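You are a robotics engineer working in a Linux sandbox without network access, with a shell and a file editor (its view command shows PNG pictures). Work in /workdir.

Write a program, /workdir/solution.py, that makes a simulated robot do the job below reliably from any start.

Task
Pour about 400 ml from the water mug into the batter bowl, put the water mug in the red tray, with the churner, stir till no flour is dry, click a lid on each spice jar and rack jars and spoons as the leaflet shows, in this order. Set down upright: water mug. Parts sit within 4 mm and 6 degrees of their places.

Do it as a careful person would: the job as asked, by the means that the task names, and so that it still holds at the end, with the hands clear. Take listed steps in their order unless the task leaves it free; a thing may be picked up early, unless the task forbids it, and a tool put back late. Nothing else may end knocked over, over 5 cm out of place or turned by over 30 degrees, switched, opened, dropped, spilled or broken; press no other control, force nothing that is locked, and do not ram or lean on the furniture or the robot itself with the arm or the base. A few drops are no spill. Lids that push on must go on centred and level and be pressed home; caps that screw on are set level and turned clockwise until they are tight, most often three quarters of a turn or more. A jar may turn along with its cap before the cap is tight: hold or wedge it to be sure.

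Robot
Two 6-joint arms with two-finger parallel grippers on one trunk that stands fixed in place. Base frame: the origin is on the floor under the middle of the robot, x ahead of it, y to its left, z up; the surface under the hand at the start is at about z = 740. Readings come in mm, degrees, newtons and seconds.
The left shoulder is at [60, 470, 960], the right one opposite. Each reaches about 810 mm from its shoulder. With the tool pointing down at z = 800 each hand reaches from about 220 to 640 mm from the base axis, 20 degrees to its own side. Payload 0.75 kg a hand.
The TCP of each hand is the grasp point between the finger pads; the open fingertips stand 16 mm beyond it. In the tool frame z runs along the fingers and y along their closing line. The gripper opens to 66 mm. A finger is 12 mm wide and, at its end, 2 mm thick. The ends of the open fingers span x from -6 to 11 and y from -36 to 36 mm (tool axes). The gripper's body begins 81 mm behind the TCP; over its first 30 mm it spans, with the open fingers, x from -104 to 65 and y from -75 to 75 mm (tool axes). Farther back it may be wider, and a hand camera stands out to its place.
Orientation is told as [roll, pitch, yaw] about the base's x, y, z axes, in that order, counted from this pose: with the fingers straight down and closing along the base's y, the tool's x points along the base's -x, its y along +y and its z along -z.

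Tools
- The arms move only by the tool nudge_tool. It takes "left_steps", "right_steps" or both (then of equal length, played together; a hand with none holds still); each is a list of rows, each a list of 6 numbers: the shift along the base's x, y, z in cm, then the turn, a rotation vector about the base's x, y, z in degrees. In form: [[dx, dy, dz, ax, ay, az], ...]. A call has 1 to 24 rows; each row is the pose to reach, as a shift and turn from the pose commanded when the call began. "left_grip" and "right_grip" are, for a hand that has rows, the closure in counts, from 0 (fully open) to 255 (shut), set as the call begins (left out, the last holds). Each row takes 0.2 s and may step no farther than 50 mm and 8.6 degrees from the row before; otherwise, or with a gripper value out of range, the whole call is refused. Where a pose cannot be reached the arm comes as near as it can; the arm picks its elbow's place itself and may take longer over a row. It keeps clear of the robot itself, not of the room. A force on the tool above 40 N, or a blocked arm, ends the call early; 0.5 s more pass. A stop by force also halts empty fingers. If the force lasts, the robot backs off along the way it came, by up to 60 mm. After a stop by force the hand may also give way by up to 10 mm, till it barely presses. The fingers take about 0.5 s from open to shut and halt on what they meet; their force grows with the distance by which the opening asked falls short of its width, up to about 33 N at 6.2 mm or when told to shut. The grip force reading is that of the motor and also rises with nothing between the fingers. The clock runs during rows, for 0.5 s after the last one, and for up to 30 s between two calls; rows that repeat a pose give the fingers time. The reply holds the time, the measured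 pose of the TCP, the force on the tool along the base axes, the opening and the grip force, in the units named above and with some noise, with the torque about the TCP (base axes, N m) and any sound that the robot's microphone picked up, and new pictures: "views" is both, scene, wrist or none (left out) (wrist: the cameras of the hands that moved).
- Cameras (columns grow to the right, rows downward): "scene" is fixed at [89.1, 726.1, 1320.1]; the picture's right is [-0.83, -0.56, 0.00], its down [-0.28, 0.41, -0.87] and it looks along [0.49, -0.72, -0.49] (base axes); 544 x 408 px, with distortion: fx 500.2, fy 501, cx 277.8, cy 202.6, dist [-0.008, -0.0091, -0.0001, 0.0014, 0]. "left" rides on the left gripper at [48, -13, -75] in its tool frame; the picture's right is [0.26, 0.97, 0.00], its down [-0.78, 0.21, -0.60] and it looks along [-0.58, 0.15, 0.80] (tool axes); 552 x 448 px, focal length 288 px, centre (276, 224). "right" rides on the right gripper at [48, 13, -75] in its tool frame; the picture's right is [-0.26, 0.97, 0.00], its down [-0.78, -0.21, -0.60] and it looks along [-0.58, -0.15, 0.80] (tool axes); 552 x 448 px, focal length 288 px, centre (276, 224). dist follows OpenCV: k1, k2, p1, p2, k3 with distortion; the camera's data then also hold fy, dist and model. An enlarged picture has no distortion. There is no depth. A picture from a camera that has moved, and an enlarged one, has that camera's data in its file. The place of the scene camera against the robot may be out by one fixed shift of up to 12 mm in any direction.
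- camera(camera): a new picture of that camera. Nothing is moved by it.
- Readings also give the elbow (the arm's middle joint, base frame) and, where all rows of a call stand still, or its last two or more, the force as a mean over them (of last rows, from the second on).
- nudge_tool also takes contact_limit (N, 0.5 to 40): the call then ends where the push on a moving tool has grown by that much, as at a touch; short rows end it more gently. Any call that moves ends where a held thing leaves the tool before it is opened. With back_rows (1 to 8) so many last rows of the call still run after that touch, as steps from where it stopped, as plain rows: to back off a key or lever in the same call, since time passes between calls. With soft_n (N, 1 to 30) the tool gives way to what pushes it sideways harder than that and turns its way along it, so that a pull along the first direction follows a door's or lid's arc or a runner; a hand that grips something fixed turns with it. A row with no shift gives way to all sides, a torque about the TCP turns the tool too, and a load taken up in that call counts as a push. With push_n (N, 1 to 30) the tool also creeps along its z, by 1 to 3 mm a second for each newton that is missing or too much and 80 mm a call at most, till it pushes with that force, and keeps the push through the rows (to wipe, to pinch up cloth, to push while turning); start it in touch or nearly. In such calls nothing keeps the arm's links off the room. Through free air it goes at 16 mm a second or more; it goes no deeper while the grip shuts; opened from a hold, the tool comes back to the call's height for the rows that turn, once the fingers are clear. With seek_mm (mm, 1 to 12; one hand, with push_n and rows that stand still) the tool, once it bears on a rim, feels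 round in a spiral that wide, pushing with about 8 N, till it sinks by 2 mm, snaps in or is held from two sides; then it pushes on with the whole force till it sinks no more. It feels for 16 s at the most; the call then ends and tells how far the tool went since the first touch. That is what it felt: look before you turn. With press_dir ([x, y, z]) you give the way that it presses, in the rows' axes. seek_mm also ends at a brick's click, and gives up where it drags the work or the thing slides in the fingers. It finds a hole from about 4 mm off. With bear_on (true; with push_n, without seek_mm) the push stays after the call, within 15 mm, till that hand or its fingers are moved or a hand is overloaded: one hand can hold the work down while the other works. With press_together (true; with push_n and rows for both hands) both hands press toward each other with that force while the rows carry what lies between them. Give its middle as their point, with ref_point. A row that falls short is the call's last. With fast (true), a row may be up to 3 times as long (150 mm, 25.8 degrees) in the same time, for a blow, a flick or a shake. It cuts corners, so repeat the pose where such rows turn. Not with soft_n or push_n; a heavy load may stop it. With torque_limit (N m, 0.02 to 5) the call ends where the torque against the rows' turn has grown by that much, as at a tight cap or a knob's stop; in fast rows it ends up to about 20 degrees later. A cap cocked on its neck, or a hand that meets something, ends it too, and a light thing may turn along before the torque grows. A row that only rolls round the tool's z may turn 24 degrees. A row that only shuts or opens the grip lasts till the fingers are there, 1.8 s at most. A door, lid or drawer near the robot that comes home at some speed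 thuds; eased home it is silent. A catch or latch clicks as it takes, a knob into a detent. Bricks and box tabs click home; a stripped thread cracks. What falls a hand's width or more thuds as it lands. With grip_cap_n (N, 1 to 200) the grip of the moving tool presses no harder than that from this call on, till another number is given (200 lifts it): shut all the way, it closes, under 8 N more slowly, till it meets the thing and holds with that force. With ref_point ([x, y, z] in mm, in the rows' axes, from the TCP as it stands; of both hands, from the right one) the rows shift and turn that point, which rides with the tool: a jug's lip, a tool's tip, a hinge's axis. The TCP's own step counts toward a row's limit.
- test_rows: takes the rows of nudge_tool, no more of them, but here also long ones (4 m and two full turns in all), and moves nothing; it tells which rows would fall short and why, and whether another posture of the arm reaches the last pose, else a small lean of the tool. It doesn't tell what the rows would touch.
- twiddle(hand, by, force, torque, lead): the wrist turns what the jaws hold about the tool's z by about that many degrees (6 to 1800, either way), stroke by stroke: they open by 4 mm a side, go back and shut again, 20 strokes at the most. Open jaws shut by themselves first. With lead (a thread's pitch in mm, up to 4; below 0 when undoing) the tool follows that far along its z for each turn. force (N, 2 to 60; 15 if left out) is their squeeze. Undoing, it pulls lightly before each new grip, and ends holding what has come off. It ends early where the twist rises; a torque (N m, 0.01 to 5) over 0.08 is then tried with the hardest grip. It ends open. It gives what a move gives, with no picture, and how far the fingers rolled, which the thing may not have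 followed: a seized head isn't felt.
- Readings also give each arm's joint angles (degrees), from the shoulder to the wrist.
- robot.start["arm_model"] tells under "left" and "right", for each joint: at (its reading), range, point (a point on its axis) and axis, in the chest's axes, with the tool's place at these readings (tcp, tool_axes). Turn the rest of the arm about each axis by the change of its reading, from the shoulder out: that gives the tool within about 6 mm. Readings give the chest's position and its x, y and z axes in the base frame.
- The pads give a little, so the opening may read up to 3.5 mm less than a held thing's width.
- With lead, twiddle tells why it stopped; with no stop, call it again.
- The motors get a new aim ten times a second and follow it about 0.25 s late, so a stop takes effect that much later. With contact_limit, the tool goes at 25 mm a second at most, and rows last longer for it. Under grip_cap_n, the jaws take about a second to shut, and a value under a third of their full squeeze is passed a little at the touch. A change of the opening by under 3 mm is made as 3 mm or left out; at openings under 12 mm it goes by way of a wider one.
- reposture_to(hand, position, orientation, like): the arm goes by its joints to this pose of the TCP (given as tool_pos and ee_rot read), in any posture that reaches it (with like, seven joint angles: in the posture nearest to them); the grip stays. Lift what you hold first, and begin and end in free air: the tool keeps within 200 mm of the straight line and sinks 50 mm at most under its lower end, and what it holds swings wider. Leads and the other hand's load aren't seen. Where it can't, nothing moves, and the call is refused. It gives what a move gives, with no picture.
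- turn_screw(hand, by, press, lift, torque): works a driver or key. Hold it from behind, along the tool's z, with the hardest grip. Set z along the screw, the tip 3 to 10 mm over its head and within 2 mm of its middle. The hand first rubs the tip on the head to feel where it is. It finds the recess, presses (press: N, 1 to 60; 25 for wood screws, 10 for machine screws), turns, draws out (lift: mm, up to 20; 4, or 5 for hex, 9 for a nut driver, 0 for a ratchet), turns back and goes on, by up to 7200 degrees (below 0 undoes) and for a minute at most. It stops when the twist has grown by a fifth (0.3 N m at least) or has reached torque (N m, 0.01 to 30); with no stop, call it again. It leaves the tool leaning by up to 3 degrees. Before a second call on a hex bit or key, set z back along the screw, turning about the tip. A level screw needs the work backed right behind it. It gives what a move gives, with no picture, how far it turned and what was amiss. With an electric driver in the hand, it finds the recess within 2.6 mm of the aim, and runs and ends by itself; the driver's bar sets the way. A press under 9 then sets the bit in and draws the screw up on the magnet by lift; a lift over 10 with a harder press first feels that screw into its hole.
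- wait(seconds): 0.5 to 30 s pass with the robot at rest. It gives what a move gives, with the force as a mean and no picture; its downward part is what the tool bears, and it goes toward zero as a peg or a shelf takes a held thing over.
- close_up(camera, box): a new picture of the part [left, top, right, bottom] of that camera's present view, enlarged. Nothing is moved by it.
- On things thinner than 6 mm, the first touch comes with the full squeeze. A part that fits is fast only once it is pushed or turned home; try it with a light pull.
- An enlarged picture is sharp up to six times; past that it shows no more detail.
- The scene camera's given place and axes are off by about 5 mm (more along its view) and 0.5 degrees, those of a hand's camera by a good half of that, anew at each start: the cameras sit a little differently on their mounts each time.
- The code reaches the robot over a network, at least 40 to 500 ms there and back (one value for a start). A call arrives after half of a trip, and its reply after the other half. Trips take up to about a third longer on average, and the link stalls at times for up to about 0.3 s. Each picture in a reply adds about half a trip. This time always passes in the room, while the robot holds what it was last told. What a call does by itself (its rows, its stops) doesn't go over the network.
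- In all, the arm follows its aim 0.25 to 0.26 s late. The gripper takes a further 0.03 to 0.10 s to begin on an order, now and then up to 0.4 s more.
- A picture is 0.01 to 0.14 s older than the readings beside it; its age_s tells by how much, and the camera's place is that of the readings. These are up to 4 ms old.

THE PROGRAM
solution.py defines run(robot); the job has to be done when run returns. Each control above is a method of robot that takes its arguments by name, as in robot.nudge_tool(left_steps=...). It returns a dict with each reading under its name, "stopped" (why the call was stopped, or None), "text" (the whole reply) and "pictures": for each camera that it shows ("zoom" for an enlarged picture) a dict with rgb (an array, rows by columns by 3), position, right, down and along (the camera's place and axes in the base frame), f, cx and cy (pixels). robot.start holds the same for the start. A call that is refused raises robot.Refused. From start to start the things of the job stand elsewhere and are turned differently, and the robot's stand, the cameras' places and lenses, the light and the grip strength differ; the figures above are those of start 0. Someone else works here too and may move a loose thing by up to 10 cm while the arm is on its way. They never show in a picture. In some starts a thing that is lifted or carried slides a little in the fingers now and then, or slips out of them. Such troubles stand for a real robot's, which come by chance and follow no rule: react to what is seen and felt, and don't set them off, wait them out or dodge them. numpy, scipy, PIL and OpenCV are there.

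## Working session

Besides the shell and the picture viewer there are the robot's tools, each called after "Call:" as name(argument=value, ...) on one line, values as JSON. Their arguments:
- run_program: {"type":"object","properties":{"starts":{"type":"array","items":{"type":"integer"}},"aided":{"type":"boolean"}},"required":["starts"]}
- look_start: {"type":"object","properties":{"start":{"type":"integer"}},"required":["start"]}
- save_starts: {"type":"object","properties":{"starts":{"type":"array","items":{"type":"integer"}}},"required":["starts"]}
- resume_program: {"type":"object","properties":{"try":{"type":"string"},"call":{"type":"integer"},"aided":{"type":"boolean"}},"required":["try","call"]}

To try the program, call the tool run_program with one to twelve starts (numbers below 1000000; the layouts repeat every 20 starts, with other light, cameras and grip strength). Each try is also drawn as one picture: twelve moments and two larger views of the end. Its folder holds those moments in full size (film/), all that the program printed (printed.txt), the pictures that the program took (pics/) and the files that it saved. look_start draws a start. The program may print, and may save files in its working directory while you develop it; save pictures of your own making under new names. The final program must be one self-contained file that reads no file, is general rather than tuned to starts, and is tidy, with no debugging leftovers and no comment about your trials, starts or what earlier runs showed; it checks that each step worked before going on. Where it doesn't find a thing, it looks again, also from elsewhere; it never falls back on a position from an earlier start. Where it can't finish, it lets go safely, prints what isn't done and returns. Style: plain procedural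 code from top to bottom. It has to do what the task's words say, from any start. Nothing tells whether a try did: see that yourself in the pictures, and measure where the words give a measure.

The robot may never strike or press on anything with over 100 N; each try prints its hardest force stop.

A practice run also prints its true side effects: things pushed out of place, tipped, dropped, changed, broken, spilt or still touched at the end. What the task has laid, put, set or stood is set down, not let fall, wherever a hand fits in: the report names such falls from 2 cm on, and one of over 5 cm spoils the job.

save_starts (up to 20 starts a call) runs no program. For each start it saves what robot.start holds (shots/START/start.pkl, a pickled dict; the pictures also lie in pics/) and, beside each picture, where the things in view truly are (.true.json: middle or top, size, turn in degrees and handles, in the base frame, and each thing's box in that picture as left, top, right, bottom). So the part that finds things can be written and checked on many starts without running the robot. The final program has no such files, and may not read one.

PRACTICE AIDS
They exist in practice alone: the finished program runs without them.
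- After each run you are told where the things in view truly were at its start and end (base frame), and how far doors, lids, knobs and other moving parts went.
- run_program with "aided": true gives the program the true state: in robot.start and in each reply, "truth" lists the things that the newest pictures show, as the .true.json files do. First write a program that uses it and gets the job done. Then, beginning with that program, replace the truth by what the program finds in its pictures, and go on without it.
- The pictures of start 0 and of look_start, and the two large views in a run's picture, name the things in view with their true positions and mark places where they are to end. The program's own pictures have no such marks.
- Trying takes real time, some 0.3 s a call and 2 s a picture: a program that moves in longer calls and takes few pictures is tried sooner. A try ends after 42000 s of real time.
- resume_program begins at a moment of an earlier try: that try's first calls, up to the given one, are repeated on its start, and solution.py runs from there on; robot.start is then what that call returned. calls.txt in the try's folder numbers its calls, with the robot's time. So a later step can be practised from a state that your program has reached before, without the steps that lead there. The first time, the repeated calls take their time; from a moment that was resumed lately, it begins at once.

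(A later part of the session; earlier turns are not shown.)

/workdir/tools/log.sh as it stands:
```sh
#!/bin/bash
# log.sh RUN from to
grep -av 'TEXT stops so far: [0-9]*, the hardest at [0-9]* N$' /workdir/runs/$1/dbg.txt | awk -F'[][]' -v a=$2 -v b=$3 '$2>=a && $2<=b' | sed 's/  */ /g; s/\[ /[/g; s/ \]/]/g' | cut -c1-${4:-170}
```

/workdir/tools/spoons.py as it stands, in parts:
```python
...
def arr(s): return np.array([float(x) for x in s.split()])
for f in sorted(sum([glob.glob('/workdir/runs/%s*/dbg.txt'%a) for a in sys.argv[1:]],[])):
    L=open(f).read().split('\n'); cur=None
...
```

```bash
cd /workdir; sed -n 1,260p parts/d_things.py
```

```text
# ------------------------------------------------------------------ things
# A thing's frame has its origin under its middle. Its x runs along a handle or
# a shaft; the rack's x runs toward the spoon slots and its y toward the back.
# The leaflet's origin is at the middle of its front edge, with x toward the back.

LID_RADIUS, LID_HEIGHT = 23.95, 14.5
JAR_RADIUS, JAR_HEIGHT = 21.0, 58.0
SPICE_RADIUS, SPICE_HEIGHT = 19.0, 42.7
CAPPED_HEIGHT = 61.0
MUG_RIM, MUG_HEIGHT = 42.3, 129.0
MUG_HANDLE = np.array([(50.0, 113), (56, 113), (62, 112), (69, 108), (73, 99), (73, 85), (73, 72), (73, 59)])  # x and height
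BOWL_RIM, BOWL_HEIGHT = 92.0, 81.0
RACK_TOP, RACK_FLOOR = 28.0, 14.0
TRAY_FLOOR = 5.0
SHAFT_HEIGHT = 15.5
LEAFLET_HALF, LEAFLET_HEIGHT, LEAFLET_LEAN = 215.0, 275.0, 0.42
HOLES = {name: np.array([-119.0 + 64 * (n % 3), 40.0 - 68 * (n // 3)]) for n, name in enumerate(SPICES)}
LABEL = np.array([26.4, 6.1, 0])
SLOTS = (np.array([74.5, 0.0]), np.array([128.0, 0.0]))
CHURNER_ENDS = {-1: ((-114, 9), (-104, 15.5)), 1: ((114, 13), (111, 15.5))}  # rings: x and radius
SPOON_RIM = np.array([[-59, 0, 13.5], [-56, 11, 14.3], [-46.5, 19, 14.3], [-35, 22.5, 14.3], [-24, 23, 14.2], [-12, 20, 15.5],
                      [-2, 14, 18], [10, 10.7, 22.5], [25, 8.8, 26.7], [40, 7.7, 30], [54, 6.7, 33.3], [60, 0, 34]])

# Patches that make up the look of each kind from above: weight, colour (None: the thing's own),
# height, a core box (x from, x to, half width) and the range of distances from that box.
PATCHES = {
    'leaflet': [(1, 'china', 2, 2, 16, LEAFLET_HALF, 0, 1), (-1, 'china', 2, -14, -3, LEAFLET_HALF, 0, 1)],
    'rack': [(1, 'teak', 25, -155, 155, 68, 0, 1), (-1, 'teak', 25, -159, 159, 72, 6, 18)],
    'tray': [(1, 'red', 3, -30, 30, 30, 0, 20), (-1, 'red', 3, -30, 30, 30, 28, 38)],
    'bowl': [(0.6, 'flour', 14, 0, 0, 0, 0, 42), (-0.3, 'flour', 14, 0, 0, 0, 60, 75),
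             (-0.8, 'table', 80, 0, 0, 0, 87, 92), (0.8, 'table', 80, 0, 0, 0, 95, 100)],
    'mug': [(1, 'mug', 128, 0, 0, 0, 0, 37), (-1, 'mug', 128, 0, 0, 0, 46, 54)],
    'churner': [(0.8, 'wood', 15, -80, 80, 0, 0, 6), (-0.8, 'wood', 15, -100, 100, 0, 20, 26)]
    + [patch for x in (-99, 99) for patch in ((-0.3, 'table', 15, x, x, 0, 0, 14), (0.3, 'table', 15, x, x, 0, 19, 24))],
    'jar': [(1, None, 34, 0, 0, 0, 0, 17), (-1, None, 34, 0, 0, 0, 33, 41)],
    'spoon': [(0.5, 'china', 12, -30, -25, 0, 0, 19), (0.5, 'china', 26, 12, 50, 0, 0, 5),
              (-0.5, 'china', 12, -34, -25, 0, 27, 33), (-0.5, 'china', 26, 20, 52, 0, 13, 19)],
}
for kind, top in (('lid', LID_HEIGHT), ('capped', CAPPED_HEIGHT)):
    PATCHES[kind] = [(1, 'steel', top, 0, 0, 0, 0, 21), (-1, 'steel', top, 0, 0, 0, 27, 33),
                     (-0.2, 'table', top, 0, 0, 0, 0, 21), (0.2, 'table', top, 0, 0, 0, 27, 33)]
SEARCH_TURNS = {'leaflet': np.arange(-24, 25, 1.5), 'rack': np.arange(-120, -59, 2), 'tray': np.arange(0, 90, 6),
                'churner': np.arange(0, 180, 2), 'spoon': np.arange(0, 360, 5)}
# Room that each kind takes up: core box (x from, x to, y from, y to), margin round it, height.
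BULK = {
    'rack': [(-159, 47, -72, 72, 0, RACK_TOP), (47, 159, -72, 72, 0, 20)],
    'tray': [(-44, 44, -44, 44, 14, 10)], 'bowl': [(0, 0, 0, 0, BOWL_RIM, BOWL_HEIGHT)],
    'mug': [(0, 0, 0, 0, MUG_RIM, MUG_HEIGHT), (0, 76, 0, 0, 6, 121)],
    'churner': [(-105, 105, 0, 0, 9, 25), (-99, -99, 0, 0, 16, 31), (92, 99, 0, 0, 16, 31)],
    'jar': [(0, 0, 0, 0, JAR_RADIUS, JAR_HEIGHT)], 'capped': [(0, 0, 0, 0, LID_RADIUS, CAPPED_HEIGHT)],
    'lid': [(0, 0, 0, 0, LID_RADIUS, LID_HEIGHT)],
    'spoon': [(-36, -24, 0, 0, 23, 18), (0, 52, 0, 0, 8, 36)],
}
EDGE_NOISE = {'lid': 0.3, 'capped': 0.4, 'rack': 0.4, 'mug': 0.6, 'jar': 0.7, 'spoon': 0.9, 'tray': 1.2, 'churner': 1.2}
# Blur moves all edges of a thing out or in together, so that part of a misfit counts little.
BLUR_SHARE = 0.8
CELL = 2.5


def to_world(thing, points):
    return thing.origin + np.asarray(points, float) @ thing.axes.T


def to_local(thing, points):
    return (points - thing.origin) @ thing.axes


def yaw_of(thing):
    return heading(thing.axes[:, 0])


def things_of(kind):
    return [thing for thing in state.things if thing.kind == kind]


def the(name):
    return next(thing for thing in state.things if thing.name == name)


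def known_things(*but):
    return [thing for thing in state.things if thing.status == 'known' and not any(thing is other for other in but)]


def posed(thing, origin, axes):
    """A stand-in for a thing in another pose."""
    return Record(**{**vars(thing), 'origin': origin, 'axes': axes})


def part_points(x0, x1, y0, y1, margin, top):
    around = np.array([direction(angle) for angle in range(0, 360, 45)])
    return np.concatenate([np.array([x, y, z]) + margin * around for x in np.linspace(x0, x1, 1 + int((x1 - x0) / 30 + 0.9))
                           for y in np.linspace(y0, y1, 1 + int((y1 - y0) / 30 + 0.9)) for z in (0, top)])


def bulk_points(thing):
    """Points on the foot and the top of a thing, in its frame."""
    return np.concatenate([part_points(*part) for part in BULK[thing.kind]])


def box_distance(x, y, x0, x1, y0, y1):
    return np.hypot(x - np.clip(x, x0, x1), y - np.clip(y, y0, y1))


def side_distance(thing, points):
    """Distance of points from a thing as seen from above."""
    local = to_local(thing, points)
    return np.min([box_distance(local[..., 0], local[..., 1], *part[:4]) - part[4] for part in BULK[thing.kind]], 0)


def plan_view(views, colour, height):
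    """How much each table cell looks like a colour at this height, over all views."""
    grid = table_grid(CELL) + height * UP
    total, seen = np.zeros(grid.shape[:2]), np.zeros(grid.shape[:2])
    for view in views:
        pixels, rays = project(view, grid), view.place - grid
        weight = sample(view.free, pixels) * np.clip(2.5 * unit(rays)[..., 2] - 1, 0, 1)
        total += weight * sample(likeness(view.colour, colour), pixels)
        seen += weight
    return total / (seen + 0.1)


def search(thing, views, ruled_out):
    """The best match for a thing on the table, outside the known ones: score, place and yaw."""
    grid = table_grid(CELL)
    room = np.ones(grid.shape[:2], bool)
    for place in ruled_out:
        room &= length(grid - at(place, 0)) > 30
    if state.leaflet:
        local = to_local(state.leaflet, grid)
        room &= (local[..., 0] < -10) | (abs(local[..., 1]) > LEAFLET_HALF + 10)
    for other in known_things():
        if other is not thing.support and other.support is not thing:
            room &= side_distance(other, grid) > 8
    patches = PATCHES[thing.kind]
    maps = {key: plan_view(views, key[0] or thing.name, key[1]) for key in {patch[1:3] for patch in patches}}
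    reach = max(max(-patch[3], patch[4]) + patch[5] + patch[7] for patch in patches)
    x, y = np.mgrid[-reach // CELL:1 - -reach // CELL, -reach // CELL:1 - -reach // CELL] * CELL
    best = (-9, None, 0)
    for yaw in SEARCH_TURNS.get(thing.kind, [0]):
        u, v, _ = np.tensordot(rot_z(-yaw), [x, y, 0 * x], 1)
        kernels = dict.fromkeys(maps, 0)
        for weight, colour, height, x0, x1, half, inner, outer in patches:
            gap = box_distance(u, v, x0, x1, -half, half)
            patch = (gap >= inner) & (gap <= outer)
            kernels[colour, height] = kernels[colour, height] + weight * patch / patch.sum()
        score = room * sum(cv2.filter2D(maps[key], -1, kernels[key], borderType=cv2.BORDER_CONSTANT) for key in maps)
        cell = np.unravel_index(score.argmax(), score.shape)
        if score[cell] > best[0]:
            best = (score[cell], grid[cell], yaw)
    return best


# ---------------------------------------------------------------- outlines
# An outline is a list of pieces: colour inside, points, their tangents and outward directions.

def arc(colour, radius, height, angles, centre=(0, 0)):
    out = np.array([direction(angle) for angle in angles])
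    return colour, np.r_[centre, height] + radius * out, np.cross(UP, out), out


def line(colour, start, end, out, count):
    start, end = np.array(start, float), np.array(end, float)
    points = np.linspace(start, end, count + 2)[1:-1]
    return colour, points, np.tile(unit(end - start), (count, 1)), np.tile(np.array(out, float), (count, 1))


def rod(colour, start, end, radius, eye, count):
    """Both sides of a round bar as seen from the eye."""
    start, end = np.array(start, float), np.array(end, float)
    along = unit(end - start)
    toward = eye - start - along * ((eye - start) @ along)
    sine = min(radius / length(toward), 0.9)
    outs = [sine * unit(toward) + s * np.sqrt(1 - sine ** 2) * np.cross(along, unit(toward)) for s in (1, -1)]
    return [line(colour, start + radius * out, end + radius * out, out, count) for out in outs]


def round_end(colour, rings, end, eye):
    """The tip of a turned shaft that lies along x, as seen from the eye."""
    points = np.array([(x, radius * np.cos(a), SHAFT_HEIGHT + radius * np.sin(a))
                       for x, radius in rings for a in np.radians(np.arange(0, 360, 5))])
    ray = unit(points.mean(0) - eye)
    aside = unit(np.cross(ray, (end, 0, 0)))
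    outs = np.array([np.cos(a) * np.cross(aside, ray) + np.sin(a) * aside for a in np.radians(np.linspace(-45, 45, 7))])
    return colour, points[(points @ outs.T).argmax(0)], np.cross(ray, outs), outs


def outline(thing, eye):
    """The edges of a thing that show from the eye, all in the thing's frame."""
    around = np.arange(0, 360, 12)
    if thing.kind == 'lid':
        return [arc('steel', LID_RADIUS, LID_HEIGHT, around)]
    if thing.kind == 'bowl':
        return [arc(None, BOWL_RIM, BOWL_HEIGHT, around)]
    if thing.kind == 'capped':
        return [arc('steel', LID_RADIUS, CAPPED_HEIGHT, around)]
    if thing.kind == 'jar':
        if np.hypot(eye[0], eye[1]) < 0.3 * (eye[2] - SPICE_HEIGHT):
            return [arc(thing.name, SPICE_RADIUS, SPICE_HEIGHT, around)]
        return [arc(thing.name, SPICE_RADIUS, SPICE_HEIGHT, heading(eye) + np.linspace(105, 255, 16))] \
            + rod(thing.name, (0, 0, 24), (0, 0, 38), JAR_RADIUS, eye, 4)
    if thing.kind == 'mug':
        return [arc('rim', MUG_RIM, MUG_HEIGHT, np.arange(20, 341, 8))] + rod(None, (48, 0, 113), (68, 0, 112), 5.5, eye, 4)
    if thing.kind == 'tray':
        return [line('red', rot_z(a) @ (58, -40, 9), rot_z(a) @ (58, 40, 9), direction(a), 7) for a in range(0, 360, 90)]
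    if thing.kind == 'churner':
        return rod('wood', (-84, 0, SHAFT_HEIGHT), (76, 0, SHAFT_HEIGHT), 7.5, eye, 12) \
            + [round_end('wood', rings, end, eye) for end, rings in CHURNER_ENDS.items()]
    if thing.kind == 'spoon':
        corners = np.r_[SPOON_RIM, SPOON_RIM[-2::-1] * [1, -1, 1]]
        return [line('china', a, b, unit(np.cross(UP, b - a)), 2) for a, b in zip(corners, corners[1:])]
    pieces = [line('teak', (-159, 72, RACK_TOP), (47, 72, RACK_TOP), (0, 1, 0), 14)]
    if eye[0] > -159:
        pieces.append(line('teak', (-158.5, -72, RACK_TOP), (-158.5, 72, RACK_TOP), (-1, 0, 0), 10))
    for x, y in HOLES.values():
        a, b, c, d = np.array([x, y - 33, RACK_TOP]) + np.array([[-1, -1, 0], [1, -1, 0], [1, 1, 0], [-1, 1, 0]]) * LABEL
        pieces += [line('pale', a, b, (0, -1, 0), 5), line('pale', b, c, (1, 0, 0), 3),
                   line('pale', c, d, (0, 1, 0), 5), line('pale', d, a, (-1, 0, 0), 3)]
    return pieces


def trace(view, colour, points, tangents, outs, reach):
    """Look for an edge across each point of an outline: its pixel, the normal, and whether it was found."""
    pixels = project(view, points)
    normals = unit(project(view, points + 0.2 * tangents) - pixels)[:, ::-1] * [1, -1]
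    normals *= np.sign(((project(view, points + 0.2 * outs) - pixels) * normals).sum(1))[:, None]
    steps = np.arange(-reach - 3, reach + 3.01, 0.5)
    across = pixels[:, None] + steps[:, None] * normals[:, None]
    rgb = sample(view.rgb, across)
    contrast = np.pad(length(rgb[:, 2:] - rgb[:, :-2]), ((0, 0), (1, 1)))
    if colour:
        colours = sample(view.colour, across)
        inside = colours[..., 2] / 1.6 if colour == 'pale' else likeness(colours, colour)
        drop = inside[:, 2:-10] - inside[:, 10:-2]
    else:
        drop = contrast[:, 6:-6] / 25
    index = np.arange(len(points))
    peak = (drop * (1 - 0.4 * (steps[6:-6] / reach) ** 2)).argmax(1)
    found = drop[index, peak] > 0.2
    window = peak[:, None] + np.arange(3, 10)
    peak = window[index, contrast[index[:, None], window].argmax(1)]
    before, top, after = (contrast[index, peak + k] for k in (-1, 0, 1))
    offset = steps[peak] + 0.5 * np.clip(0.5 * (before - after) / np.minimum(before - 2 * top + after, -1e-6), -1, 1)
    edges = pixels + offset[:, None] * normals
    return edges, normals, found & (sample(view.free, edges) > 0.99)


def edge_misfit(view, points, edges, normals):
    """Pixels from projected points to their edges, and how that changes as each point moves."""
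    seen = (points - view.place) @ view.axes
    slope = np.c_[normals, -(normals * seen[:, :2]).sum(1) / seen[:, 2]] * view.f / seen[:, 2:]
    return ((project(view, points) - edges) * normals).sum(1), slope @ view.axes.T


def shows_past(view, vessel, points):
    """Which points a jar or the mug leaves in sight."""
    radius, top = BULK[vessel.kind][0][4:]
    rays = view.place - points
    nearest = ((vessel.origin - points) * rays)[..., :2].sum(-1) / np.maximum((rays[..., :2] ** 2).sum(-1), 1)
    over_top = (vessel.origin[2] + top - points[..., 2]) / np.maximum(rays[..., 2], 1)
```

```bash
cd /workdir; sed -n 260,470p parts/d_things.py
```

```text
    over_top = (vessel.origin[2] + top - points[..., 2]) / np.maximum(rays[..., 2], 1)
    passing = points + np.clip(nearest, 0, np.maximum(over_top, 0))[..., None] * rays - vessel.origin
    return (over_top <= 0) | (length(passing[..., :2]) > radius + 2)


def in_sight(view, thing, points):
    """Which points of a thing show in a view, with no jar or mug in front of them."""
    shown = shows(view, points)
    for other in known_things():
        if other.kind in ('jar', 'capped', 'mug') and other.number != thing.number:
            shown &= shows_past(view, other, points)
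    return shown


def sight(view, thing, spread, reaches=(8, 4, 2.5), pivot=np.zeros(3)):
    """Fit a thing's outline to one view. It may shift (mm) along its axes and turn about a pivot by about `spread`."""
    fit = Record(origin=thing.origin, axes=thing.axes, thing=thing)
    change = np.zeros(6)
    prior = np.maximum(np.array(spread, float), 1e-3) ** -2
    for reach in reaches:
        pieces = outline(thing, to_local(fit, view.place))
        local = np.concatenate([piece[1] for piece in pieces])
        shown = in_sight(view, thing, to_world(fit, local))
        if shown.sum() < 10:
            return None
        traced = [trace(view, colour, to_world(fit, p), t @ fit.axes.T, o @ fit.axes.T, reach if colour else min(reach, 3))
                  for colour, p, t, o in pieces]
        edges, normals, found = (np.concatenate(part) for part in zip(*traced))
        found &= shown
        for _ in range(3):
            misfit, slope = edge_misfit(view, to_world(fit, local), edges, normals)
            slope = slope @ fit.axes
            rows = np.c_[slope, np.radians(np.cross(local - pivot, slope))]
            weighted = rows.T * found / (1 + (3 * misfit / reach) ** 2)
            change = change - np.linalg.solve(weighted @ rows + np.diag(prior), weighted @ misfit + prior * change)
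            fit.axes = thing.axes @ turn(change[3:])
            fit.origin = to_world(thing, pivot + change[:3]) - fit.axes @ pivot
    good = found & (abs(misfit) < 0.6 + 2 * EDGE_NOISE[thing.kind])
    fit.local, fit.edges, fit.normals = local[good], edges[good], normals[good]
    fit.shown, fit.match = shown.mean(), good.sum() / shown.sum()
    return fit


def convincing(fit):
    """The rack's labels repeat, so it has to match closely, but little of it need show."""
    match, share = {'rack': (0.85, 0.15), 'tray': (0.6, 0.3)}.get(fit and fit.thing.kind, (0.6, 0.45))
    return fit is not None and fit.match > match and fit.shown * fit.match > share


def loosen(thing, shift, yaw):
    """Forget where a thing is to within this much."""
    index = 34 + 3 * thing.number + np.arange(3)
    state.spread[index, index] += np.array([shift, shift, yaw]) ** 2


def absorb(views):
    """Refine the arms' errors and the things' places by the sightings in these views."""
    prior = np.linalg.inv(state.spread)
    moved = np.zeros(len(prior))
    jitter = np.diag(np.array([0.4] * 3 + [np.radians(0.08)] * 3) ** -2)
    for width in (8, 4, 2, 1.2):
        information, pull = prior.copy(), prior @ moved
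        for view in views:
            rows, misfits, weights = [], [], []
            for fit in view.sightings:
                points = to_world(fit.thing, fit.local)
                misfit, slope = edge_misfit(view, points, fit.edges, fit.normals)
                row = np.zeros((len(points), 6 + len(prior)))
                row[:, :6] = -np.c_[slope, np.cross(points - view.place, slope)]
                row[:, 40 + 3 * fit.thing.number:][:, :3] = \
                    np.c_[slope[:, :2], np.radians(np.cross(points - fit.thing.origin, slope)[:, 2])]
                noise = EDGE_NOISE[fit.thing.kind]
                misfit -= BLUR_SHARE * misfit.mean()
                rows.append(row - BLUR_SHARE * row.mean(0))
                misfits.append(misfit)
                weights.append(0.3 / noise ** 2 / (1 + (misfit / (width * 2 * noise)) ** 2))
            if not rows:
                continue
            rows = np.concatenate(rows)
            rows[:, 6:][:, error_slice(view.hand)] = rows[:, :6] @ camera_slopes(view)
            weighted = rows.T * np.concatenate(weights)
            square, push = weighted @ rows, weighted @ np.concatenate(misfits)
            share = square[6:, :6] @ np.linalg.inv(square[:6, :6] + jitter)
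            information += square[6:, 6:] - share @ square[:6, 6:]
            pull += push[6:] - share @ push[:6]
        step = -np.linalg.solve(information, pull)
        moved += step
        adjust_errors(step, views)
        for thing, (x, y, yaw) in zip(state.things, step[34:].reshape(-1, 3)):
            thing.origin, thing.axes = thing.origin + [x, y, 0], rot_z(yaw) @ thing.axes
    state.spread = np.linalg.inv(information)


def list_things():
    """Each thing is 'lost' till its place is 'known'; it may then be 'held', and a lid on its jar is 'used'."""
    names = [(kind, kind) for kind in ('rack', 'tray', 'bowl', 'mug', 'churner')] + [('jar', name) for name in SPICES] \
        + [('spoon', 'spoon %d' % n) for n in (1, 2)] + [('lid', 'lid %d' % n) for n in range(1, 7)]
    state.things = [Record(number=number, kind=kind, name=name, origin=at((0, 0), 0), axes=np.eye(3),
                           status='lost', support=None, home=None, snapped=False) for number, (kind, name) in enumerate(names)]


def sightings_of(thing, views, shift):
    fits = [sight(view, thing, (shift, shift, shift / 2, 0, 0, shift / 2)) for view in views
            if thing.kind != 'bowl' and unit(view.place - thing.origin)[2] > 0.5]
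    return [fit for fit in fits if convincing(fit)]


def match_rim(views, origin, reach, step):
    """Search near a place for the faint rim of the glass bowl: how clearly it shows, and where the bowl stands."""
    shifts = np.arange(-reach, reach + 0.1, step)
    places = origin + np.stack(np.meshgrid(shifts, shifts, [0]), -1).reshape(-1, 1, 3)
    outs = np.array([direction(angle) for angle in range(0, 360, 3)])
    total, count = 0, 20
    for view in views:
        rings = [places + (BOWL_RIM + out) * outs + (BOWL_HEIGHT - 2) * UP for out in (-0.7, 1.3, 3, 5)]
        rim, edge, near, far = (sample(view.rgb, project(view, ring)) for ring in rings)
        shown = shows(view, rings[1])
        total = total + ((np.minimum(length(rim - edge), 14) - np.minimum(length(near - far), 14)) * shown).sum(1)
        count = count + shown.sum(1)
    return (total / count).max(), places[(total / count).argmax(), 0]


def head_first(churner, views):
    """The churner's axes with x toward its head, the end that is fluted."""
    roughness = {}
    for end in (1, -1):
        patch = to_world(churner, [[(end * x, y, 26) for y in np.linspace(-9, 9, 19)] for x in (96, 100, 104)])
        looks = [sample(view.colour, project(view, patch))[..., 2].mean(0) for view in views
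                 if shows(view, patch).all() and unit(view.place - patch[1, 9])[2] > 0.7]
        roughness[end] = np.mean([abs(np.diff(look[::2], 2)).mean() for look in looks] or [np.nan])
    return churner.axes @ rot_z(180 if roughness[-1] > roughness[1] else 0)


def handle_first(mug, views):
    """The mug's axes with x toward its handle: a bar that differs from what lies on both its sides."""
    yaws = np.arange(0, 360, 3)
    points = mug.origin + MUG_HANDLE[:, :1] * np.array([direction(yaw) for yaw in yaws])[:, None] + MUG_HANDLE[:, 1:] * UP
    total, count = np.zeros(len(yaws)), 12
    for view in views:
        if unit(view.place - mug.origin)[2] > 0.5:
            aside = 10 * unit(np.cross(np.gradient(points, axis=1), points - view.place))
            bar, left, right = (sample(view.colour, project(view, points + k * aside)) * [3, 3, 1] for k in (0, 1, -1))
            to_left, to_right, between = np.minimum(length(np.array([bar - left, bar - right, left - right])), 0.6)
            shown = shows(view, points + aside) & shows(view, points - aside) & shows_past(view, mug, points)
            total, count = total + ((np.minimum(to_left, to_right) - between / 2) * shown).sum(1), count + shown.sum(1)
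    return rot_z(yaws[(total / count).argmax()])


def guesses(thing, views):
    """Places and axes that a lost thing may have. Jars hide much of a rack that is in use."""
    ruled_out, in_use = [], thing.kind == 'rack' and thing.home
    if in_use:
        yield thing.origin, thing.axes
    for _ in range(3):
        score, place, yaw = search(thing, views, ruled_out)
        if score < (0.1 if in_use else 0.22):
            return
        ruled_out.append(place)
        yield place, rot_z(yaw)


def place_things(views):
    """Search the views for all lost things. Gives those that were found."""
    lost = [thing for thing in state.things if thing.status == 'lost']
    for thing in lost:
        if thing.kind == 'spoon' and thing.home:
            thing.support = the('rack')
        if thing.kind == 'bowl' and thing.home:
            clarity, place = match_rim([view for view in views if unit(view.place - thing.origin)[2] > 0.7][:3]
                                       or views[:1], thing.origin, 110, 2)
            if clarity > 1.8:
                thing.origin, thing.status = place, 'known'
                continue
        for place, axes in guesses(thing, views):
            trial = posed(thing, place, axes)
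            if thing.support and side_distance(thing.support, place) < 0:
                trial.origin = at(place, RACK_FLOOR if thing.support.kind == 'rack' else TRAY_FLOOR)
            else:
                trial.support = None
            if thing.kind == 'mug':
                trial.axes = handle_first(trial, views)
            if thing.kind == 'bowl' or sightings_of(trial, views, 8):
                thing.origin, thing.support, thing.status = trial.origin, trial.support, 'known'
                thing.axes = head_first(trial, views) if thing.kind == 'churner' else trial.axes
                break
    return [thing for thing in lost if thing.status == 'known']


def find_leaflet(views):
    state.leaflet = None
    score, place, yaw = search(Record(kind='leaflet', support=None), views, [])
    if score > 0.3:
        state.leaflet = Record(origin=place, axes=rot_z(yaw))


def calibrate(views):
    """Find all things in the survey and fit the arms' errors and the places to it."""
    calibrate_roughly(views)
    for _ in range(2):
        list_things()
        find_leaflet(views)
        place_things(views)
        for shift in (8, 2):
            state.spread = np.diag(np.r_[np.tile(ERROR_SPREAD, 2), np.full(3 * len(state.things), 20)] ** 2)
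            for view in views:
                view.sightings = [fit for thing in known_things() for fit in sightings_of(thing, [view], shift)]
            absorb(views)
```

```bash
cd /workdir; cat tools/tr.py; tools/log.sh 028_start102 196 206 200; python tools/tr.py 028_start102 202 208; tools/log.sh 028_start112 164 178 200; python tools/tr.py 028_start112 168 173
```

```text
# tr.py RUN a b [first]: per call: hand, rows, commanded end, measured TCP, force, gap, joints
import sys,pickle,numpy as np
np.set_printoptions(precision=1,suppress=True,linewidth=200)
run,a,b=sys.argv[1],int(sys.argv[2]),int(sys.argv[3]); first=int(sys.argv[4]) if len(sys.argv)>4 else 0
st,log=pickle.load(open(f'/workdir/runs/{run}/log.pkl','rb'))
for i in range(a,b+1):
    n,k,r=log[i-1-first]
    if r is None or 'left_tool_pos' not in r: print(i,n); continue
    h='left' if 'left_steps' in k or k.get('hand')=='left' else 'right'; s=k.get(h+'_steps',[[0]*6])
    print(i,h[0],len(s),np.array(s[-1])*[10,10,10,1,1,1],'->',np.array(r[h+'_tool_pos']),'F',np.array(r[h+'_wrist_force']).round(),'g',r[h+'_finger_gap'],np.delete(r[h+'_joint angles'],2),'P' if r.get('pictures') else '','STOP' if r['stopped'] else '')
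[196] sight rack match 1.00 shown 0.31 [0.2 0. 0.2] [-0. 0. -0.1] d 215.6
[196] seen True rack [678.5 -233.5] -79.8 jump 0.3 TRUE [672.0, -235.0, 754.0] yaw -80.0 tilt 0 z [740.0, 768.0]
[196] PUT turmeric r tilt49 sw0 c0.4 r731
[199] settle [-3.1 0.8 -2.] 2 [-0.9 0.7 -2.6]
[202] probe True [-0.1 0.4 -6.7 0.8 0.] [0.7 -0.2 2.6]
[203] lower [-1.5] [-0.1 0.4 7.3 0.8 0.] -> [0.2 0.1 0.5 -0. 0.] [1.5 1.2 1.6]
[203] ===== rack the chilli jar sim 430.7 cpu 51.5 wall 10.3
[203] GRIP chilli r tilt42 sw16 c1.4 r416
[204] sight chilli match 0.93 shown 1.00 [0.8 -0.4 0.1] [0. 0. -0.] d 221.1
[204] seen True chilli [279.6 -117.] -61.1 jump 0.8 TRUE [273.0, -117.0, 769.0] yaw -170.0 tilt 0 z [740.0, 798.0]
[205] TEXT right hand out of reach, approached as far as the arm can: row 3 (row 3: the arm can't take that pose from this posture; short by 24.0 mm and 8.0 degrees)
[205] sight chilli match 0.97 shown 1.00 [1.3 0.9 0.6] [0. 0. -0.] d 210.4
202 r 3 [-0.4 -0.2 -2.5 -0.1  0.2 -0. ] -> [ 681.7 -106.3  818.8] F [ 1. -0.  3.] g 46.2 [30.8 60.7 49.1 -4.1 22.9  1.9]  
203 r 2 [ 0.7  0.4 -6.9  0.6 -1.3  0.2] -> [ 681.1 -106.6  811.7] F [2. 1. 2.] g 46.2 [30.8 60.9 50.5 -4.6 20.4  2.5]  
204 r 11 [-418.6  -29.9   73.8  -17.4   13.    43.7] -> [ 267.5 -136.7  885.1] F [ 3.  4. -1.] g 56.4 [ 54.1   3.1 127.   18.9  25.1 -37.8] P 
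205 r 7 [ -5.8  -1.6 -67.1  13.4  -1.7   1.2] -> [ 312.6 -167.6  878.5] F [ 4.  5. -2.] g 56.4 [ 50.5   1.8 136.4 -14.6   3.1  -7.3] P 
206 r 8 [  2.7  22.8 -32.2  -0.1   0.6   0.4] -> [ 315.2 -144.1  855.2] F [-0. -1.  2.] g 56.4 [  52.8    8.8  133.1 -101.4    1.8   82. ]  
207 r 2 [-2.7 -6.9 -5.9 -0.7  0.7 -0.3] -> [ 313.  -148.3  850.9] F [0. 1. 1.] g 56.4 [  52.5    8.8  133.8 -102.3    1.4   82.8]  
208 r 2 [-4.6 -1.2 -3.6 -0.3  0.4  0.4] -> [ 307.9 -149.6  847.4] F [1. 1. 1.] g 56.4 [  52.9    8.9  134.4 -104.8    1.4   85.6]  
[164] gap 46.9 off [0.6 0. 1.4] [1.7 5.9 9.]
[165] sight turmeric match 0.93 shown 1.00 [-0.3 0.4 -0.4] [0. 0. 0.] d 249.7
[165] seen True turmeric [376. -438.4] 1.1 jump 0.5 TRUE [374.0, -440.0, 769.0] yaw 155.0 tilt 0 z [740.0, 798.0]
[165] sight lid 2 match 0.89 shown 0.63 [-0.7 1.1 -0.3] [-0. -0.6 -0.] d 105.3
[165] PUT lid 2 r tilt0 sw0 c0.0 r317
[166] settle [-1.1 -0.1 -0.8] 0 [-1.1 -0.1 -0.8]
[167] probe True [-3.7 -0.3 -7. 2.5 -0.] [-2.7 -0.3 1.4]
[168] TEXT heard: snap
[168] bear 25.0 snap 1 [-3.2 -0.4 -3.2] [3.3 -0.4 -2.] 46.9
[168] ===== rack the turmeric jar sim 368.0 cpu 49.8 wall 8.9
[168] GRIP turmeric r tilt49 sw-16 c0.5 r314
[169] sight turmeric match 0.87 shown 1.00 [-0.1 -0. -0.5] [0. -0. 0.] d 216.2
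[169] seen True turmeric [372.5 -438.9] -4.0 jump 0.2 TRUE [371.0, -441.0, 769.0] yaw 154.0 tilt 0 z [740.0, 798.0]
[170] TEXT right hand out of reach, approached as far as the arm can: row 3 (row 3: the arm can't take that pose from this posture; short by 10.0 mm and 9.0 degrees)
[170] sight turmeric match 1.00 shown 0.67 [0.7 -0.7 -0.3] [-0. -0. 0.] d 215.0
[171] TEXT right hand out of reach, approached as far as the arm can: row 12 (row 12: the arm can't take that pose from this posture; short by 3.0 mm and 1.0 degrees)
[178] settle [9.7 86.6 46.] 7 [-6.5 96. 34.3]
168 r 6 [ 0.   0.2 -2.9  0.2 -2.1 -0. ] -> [ 372.3 -440.2  806.4] F [ 3. -0. -2.] g 46.9 [  5.7  12.7 128.3  -0.6  38.8   5.5]  
169 r 8 [-17.3   5.6  83.5   0.7 -22.6 -15.4] -> [ 356.1 -434.7  889.1] F [ 5.  1. -1.] g 57.0 [ 11.9 -12.2 142.1 -15.5  29.8  39.1] P 
170 r 8 [-18.7   0.2 -64.2  -6.  -26.8  -0.7] -> [ 341.  -355.8  866.8] F [1. 0. 4.] g 57.0 [ 22.3 -10.7 152.3  -3.7   3.7  36.7] P 
171 r 14 [ 22.5  -6.5 -27.9  -0.5   0.7   0.3] -> [ 363.1 -356.7  843.9] F [ 1. -1.  1.] g 57.0 [ 18.2  -1.9 148.7  89.9   3.7 -61.4]  
172 r 2 [-3.1  1.8 -2.  -0.1  0.3  0.6] -> [ 360.3 -355.3  842.1] F [ 1.  0. -0.] g 57.0 [ 18.7  -1.7 148.9  89.9   3.6 -60.5]  
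173 r 2 [-3.3  1.3 -2.2 -0.1  0.4  0.5] -> [ 357.  -353.1  839.5] F [ 0.  1. -0.] g 57.0 [ 19.3  -1.5 149.2  91.5   3.5 -62.2]  
```

```bash
cd /workdir; grep -n -A14 '^def swing' old9/b_arm.py; grep -n -A16 '^def slide' old9/b_arm.py; grep -n -A12 '^def eased\|^def paced\|^def glide' old9/b_arm.py; grep -ac 'out of reach' runs/026_*/dbg.txt runs/028_*/dbg.txt | tr '\n' ' ' | sed 's/runs\///g; s/\/dbg.txt//g'; grep -a 'out of reach' runs/026_*/dbg.txt | cut -c1-210 | head
```

```text
193:def swing(hand, goal, speed=1.0):
194-    """Move evenly in joint space."""
195-    start = state.arms[hand].q
196-    count = row_count(hand, np.linspace(start, goal, 7), speed)
197-    follow(hand, [start + t * (goal - start) for t in eased(count)])
198-
199-
200-def joint_path(hand, poses, near):
201-    """Joint readings for a run of tool poses, each next to the one before."""
202-    path = [near]
203-    for point, axes in poses:
204-        path.append(joints_for(hand, point, axes, path[-1]))
205-    return path[1:]
206-
207-
214:def slide(hand, point, axes, speed=1.0, in_touch=False):
215-    """Move the tool along a straight line, unless that would flip the wrist."""
216-    count = row_count(hand, straight_path(hand, point, axes, np.linspace(0, 1, 4)), speed)
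217-    path = straight_path(hand, point, axes, eased(count))
218-    if abs(path[-1][3]) > 100:
219-        swing(hand, joints_for(hand, point, axes), speed)
220-    else:
221-        follow(hand, path, in_touch)
222-
223-
224-def step_to(hand, point, axes, in_touch=False, since=None):
225-    follow(hand, [joints_for(hand, point, axes, state.arms[hand].q)], in_touch, since)
226-
227-
228-def settle(hand, point, axes, across, height, offset=np.zeros(3), way=UP):
229-    """Correct until a point of the tool, given by its offset, is where this pose puts it.
230-
181:def eased(count):
182-    t = np.arange(1, count + 1) / count
183-    return t * t * (3 - 2 * t)
184-
185-
186-def row_count(hand, path, speed):
187-    poses = [nominal_pose(hand, q) for q in path]
188-    way = sum(max(length(b[0] - a[0]) / 24, length(turn_vector(b[1] @ a[1].T)) / 4.2)
189-              for a, b in zip(poses, poses[1:]))
190-    return int(np.ceil(way / speed)) + 1
191-
192-
193-def swing(hand, goal, speed=1.0):
026_start60:0 026_start61:0 026_start62:0 026_start63:0 026_start66:1 026_start69:0 026_start71:0 026_start72:3 026_start75:0 026_start77:8 026_start78:0 026_start79:0 028_start100:0 028_start101:0 028_start102:12 028_start103:6 028_start105:59 028_start106:0 028_start109:3 028_start111:0 028_start112:20 028_start115:0 028_start117:26 028_start119:2 runs/026_start66/dbg.txt:[513] TEXT right hand out of reach, approached as far as the arm can: row 4 (row 4: the arm can't take that pose from this posture; short by 7.0 mm and 2.0 degrees)
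runs/026_start72/dbg.txt:[285] TEXT right hand out of reach, approached as far as the arm can: row 4 (row 4: the arm would meet the robot's body; short by 8.0 mm and 0.0 degrees)
runs/026_start72/dbg.txt:[292] TEXT right hand out of reach, approached as far as the arm can: row 1 (row 1: the arm would meet the robot's body; short by 4.0 mm and 0.0 degrees)
runs/026_start72/dbg.txt:[430] TEXT right hand out of reach, approached as far as the arm can: row 10 (row 10: the arm can't take that pose from this posture; short by 30.0 mm and 4.0 degrees)
runs/026_start77/dbg.txt:[145] TEXT right hand out of reach, approached as far as the arm can: row 1 (row 1: the arm would meet the robot's body; short by 10.0 mm and 1.0 degrees)
runs/026_start77/dbg.txt:[146] TEXT right hand out of reach, approached as far as the arm can: row 1 (row 1: the arm would meet the robot's body; short by 4.0 mm and 1.0 degrees)
runs/026_start77/dbg.txt:[147] TEXT right hand out of reach, approached as far as the arm can: row 1 (row 1: the arm would meet the robot's body; short by 4.0 mm and 1.0 degrees)
runs/026_start77/dbg.txt:[148] TEXT right hand out of reach, approached as far as the arm can: row 1 (row 1: the arm would meet the robot's body; short by 4.0 mm and 0.0 degrees)
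runs/026_start77/dbg.txt:[149] TEXT right hand out of reach, approached as far as the arm can: row 1 (row 1: the arm would meet the robot's body; short by 3.0 mm and 1.0 degrees)
runs/026_start77/dbg.txt:[150] TEXT right hand out of reach, approached as far as the arm can: row 1 (row 1: the arm would meet the robot's body; short by 4.0 mm and 1.0 degrees)
```

```bash
cd /workdir; tools/log.sh 028_start105 58 88 220; python tools/tr.py 028_start105 76 82;  tools/log.sh 028_start106 96 113 220; python tools/tr.py 028_start106 96 101
```

```text
[58] sight chilli match 0.67 shown 1.00 [1.8 0.1 -0.5] [-0. 0. 4.5] d 208.8
[58] seen True chilli [331.3 -137.1] 50.3 jump 0.7 TRUE [330.0, -138.0, 769.0] yaw -54.0 tilt 0 z [740.0, 798.0]
[58] ===== bring the turmeric jar near sim 175.2 cpu 45.5 wall 5.9
[58] ===== stir the batter sim 175.2 cpu 45.6 wall 5.9
[58] GRIP churner l tilt0 sw-30 c0.1 r461
[60] sight churner match 1.00 shown 0.61 [-2.8 -1.3 0.2] [0. 0. -0.8] d 177.9
[60] seen True churner [366.1 121.] 101.0 jump 2.3 TRUE [365.0, 122.0, 756.0] yaw 10.0 tilt 90 z [740.0, 771.0]
[61] sight churner match 1.00 shown 0.45 [-0.5 0.2 0.8] [-0. 0. -0.2] d 132.4
[64] settle [0.2 0.9 -2.2] 2 [-1.1 -0.1 -1.6]
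[65] settle [-1.1 -0.1 -1.5] 0 [-1.1 -0.1 -1.5]
[66] gap 12.8 off [-0.7 0.1 -0.8] [2.8 -3.6 -0.1]
[69] rim 5.8 [7. -2. 0.]
[69] seen True bowl [609.5 53.] 0.0 jump 7.3 TRUE [606.0, 53.0, 780.0] yaw -94.0 tilt 0 z [740.0, 821.0]
[78] lumps [(8697, array([-11., -4.]))] sim 232.9 wall 6.8
[78] ===== put the churner back sim 232.9 cpu 46.4 wall 6.8
[78] PUT churner l tilt0 sw-30 c0.1 r464
[79] TEXT stopped in row 15 (left hand): the force on the tool passed its limit at 44 N (the readings are from after the stop) (hand on the other arm); the commanded pose is now the measured one
[79] !!! While trying to put the churner back: the left arm was stopped: stopped in row 15 (left hand): the force on the tool passed its limit at 44 N (the readings are from after the stop) (hand on the other arm); the c
[79] PUT churner l tilt0 sw-30 c0.1 r464
[82] TEXT stopped in row 6 (left hand): the force on the tool passed its limit at 40 N (the readings are from after the stop) (hand on the other arm); the commanded pose is now the measured one
[82] !!! While trying to put the churner back: the left arm was stopped: stopped in row 6 (left hand): the force on the tool passed its limit at 40 N (the readings are from after the stop) (hand on the other arm); the co
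[82] PUT churner l tilt0 sw-30 c0.1 r464
[85] !!! While trying to put the churner back: something is under the left hand.
[85] ===== close the chilli jar sim 246.5 cpu 46.6 wall 7.1
[85] GRIP lid 5 r tilt0 sw15 c0.0 r471
[86] TEXT left hand out of reach, approached as far as the arm can: row 5 (row 5: the arm would meet the other arm; short by 9.0 mm and 0.0 degrees)
[87] TEXT right hand out of reach, approached as far as the arm can: row 1 (row 1: the arm would meet the other arm; short by 34.0 mm and 12.0 degrees)
[87] sight lid 5 None None None d 372.6
[87] seen False lid 5 [299.8 -64.4] 3.2 jump 0.0 TRUE [299.0, -66.0, 747.0] yaw -103.0 tilt 0 z [740.0, 755.0]
[87] !!! While trying to close the chilli jar: the lid 5 is not where it was.
[88] TEXT left hand out of reach, approached as far as the arm can: row 2 (row 2: the arm would meet the other arm; short by 22.0 mm and 0.0 degrees)
76 l 24 [ -3.  -46.5 -11.1   0.5   1.   -0.1] -> [ 618.5   51.  1028.7] F [-7.  5.  1.] g 12.8 [ 36.9  37.1  78.8   0.  -24.9  -0.6]  
77 l 6 [11.6 31.4 12.1 -0.6 -1.   0. ] -> [ 636.3   80.2 1023.7] F [ 9. -6. -3.] g 12.8 [ 33.1  37.1  79.7  -8.2 -25.8   6.4]  
78 close_up
79 l 20 [-253.9  -27.7 -277.5   79.    49.5  -33.1] -> [428.2  51.5 977.8] F [-4.  4. -4.] g 12.8 [ 48.1  40.1  45.    1.4  89.2 -22.3]  STOP
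80 l 4 [ 1.2 -1.2 55.7 -1.2 -1.1 -0.1] -> [ 429.6   51.3 1026.4] F [-12.  14. -17.] g 12.8 [ 48.1  44.5  27.4   1.3 102.2 -22.4]  
81 l 1 [0 0 0 0 0 0] -> [ 430.2   50.3 1020.7] F [ 4. -6.  4.] g 12.8 [ 48.1  44.4  28.8   1.4 101.  -22. ]  
82 l 7 [ -50.1    6.  -257.2    6.8    3.6   -9.8] -> [422.6  49.2 863. ] F [-3.  3. -2.] g 12.8 [ 49.   41.8  64.1   0.8  67.6 -23.5]  STOP
[98] lumps [(8531, array([-9., -11.]))] sim 253.4 wall 7.2
[98] ===== put the churner back sim 253.4 cpu 47.1 wall 7.2
[98] PUT churner l tilt0 sw-47 c0.1 r490
[99] TEXT stopped in row 12 (right hand): the force on the tool passed its limit at 40 N (the readings are from after the stop) (hand on the other arm); the commanded pose is now the measured one
[99] !!! While trying to put the churner back: the left arm was stopped: stopped in row 12 (right hand): the force on the tool passed its limit at 40 N (the readings are from after the stop) (hand on the other arm); the 
[99] PUT churner l tilt0 sw-47 c0.1 r490
[100] REFUSED reposture_to it found no way there; nothing moved
[104] settle [-0.2 5.4 9.7] 3 [-1.3 0. 4.]
[105] lower (7, 3, -0.5) [0.8 0.8 16.5 0.4 0.4] -> [0.4 0.7 11.8 0.5 0.4] [-2.5 1.5 3.]
[105] settle [-1.3 -0.3 -0.7] 0 [-1.3 -0.3 -0.7]
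[108] lower (7, 3, -0.5) [0.6 1.1 11.8 0.5 0.4] -> [1.7 2.2 3. -0.1 -0.1] [-6.3 6. 2.2]
[108] ===== close the coriander jar sim 266.7 cpu 47.2 wall 7.4
[108] GRIP lid 5 r tilt0 sw0 c0.0 r533
[111] sight lid 5 match 0.93 shown 1.00 [-0.4 -0.1 -0.3] [-0. -0. -0.] d 148.3
[111] seen True lid 5 [362.2 -30.8] -21.0 jump 0.6 TRUE [362.0, -32.0, 747.0] yaw 98.0 tilt 0 z [740.0, 755.0]
[112] !!! While trying to close the coriander jar: something is under the right hand.
[112] GRIP lid 5 r tilt0 sw0 c0.0 r533
96 l 24 [ -2.7 -45.  -16.9   0.5   1.6  -0. ] -> [ 683.7  152.2 1027.2] F [-7.  2. -0.] g 12.0 [ 27.   37.8  78.3  -0.1 -25.6  -1.1]  
97 l 6 [14.6 29.3  1.8 -0.2 -0.5 -0. ] -> [ 699.8  184.9 1028.2] F [-7.  3.  1.] g 12.0 [ 23.   37.8  78.1  -8.6 -26.    6.4]  
98 close_up
99 l 21 [-252.3  -89.2 -264.6   78.    51.5  -46.6] -> [ 487.7  116.  1036.1] F [ 3. -2.  3.] g 12.0 [ 39.6  40.5  33.2   0.   98.5 -39.1]  STOP
100 reposture_to
101 l 7 [ -40.1  -23.8 -257.1    4.     5.7   -9. ] -> [449.7  99.2 783.3] F [-1.  0.  3.] g 12.0 [ 43.2  48.   68.4   1.2  61.7 -43.4]  
```

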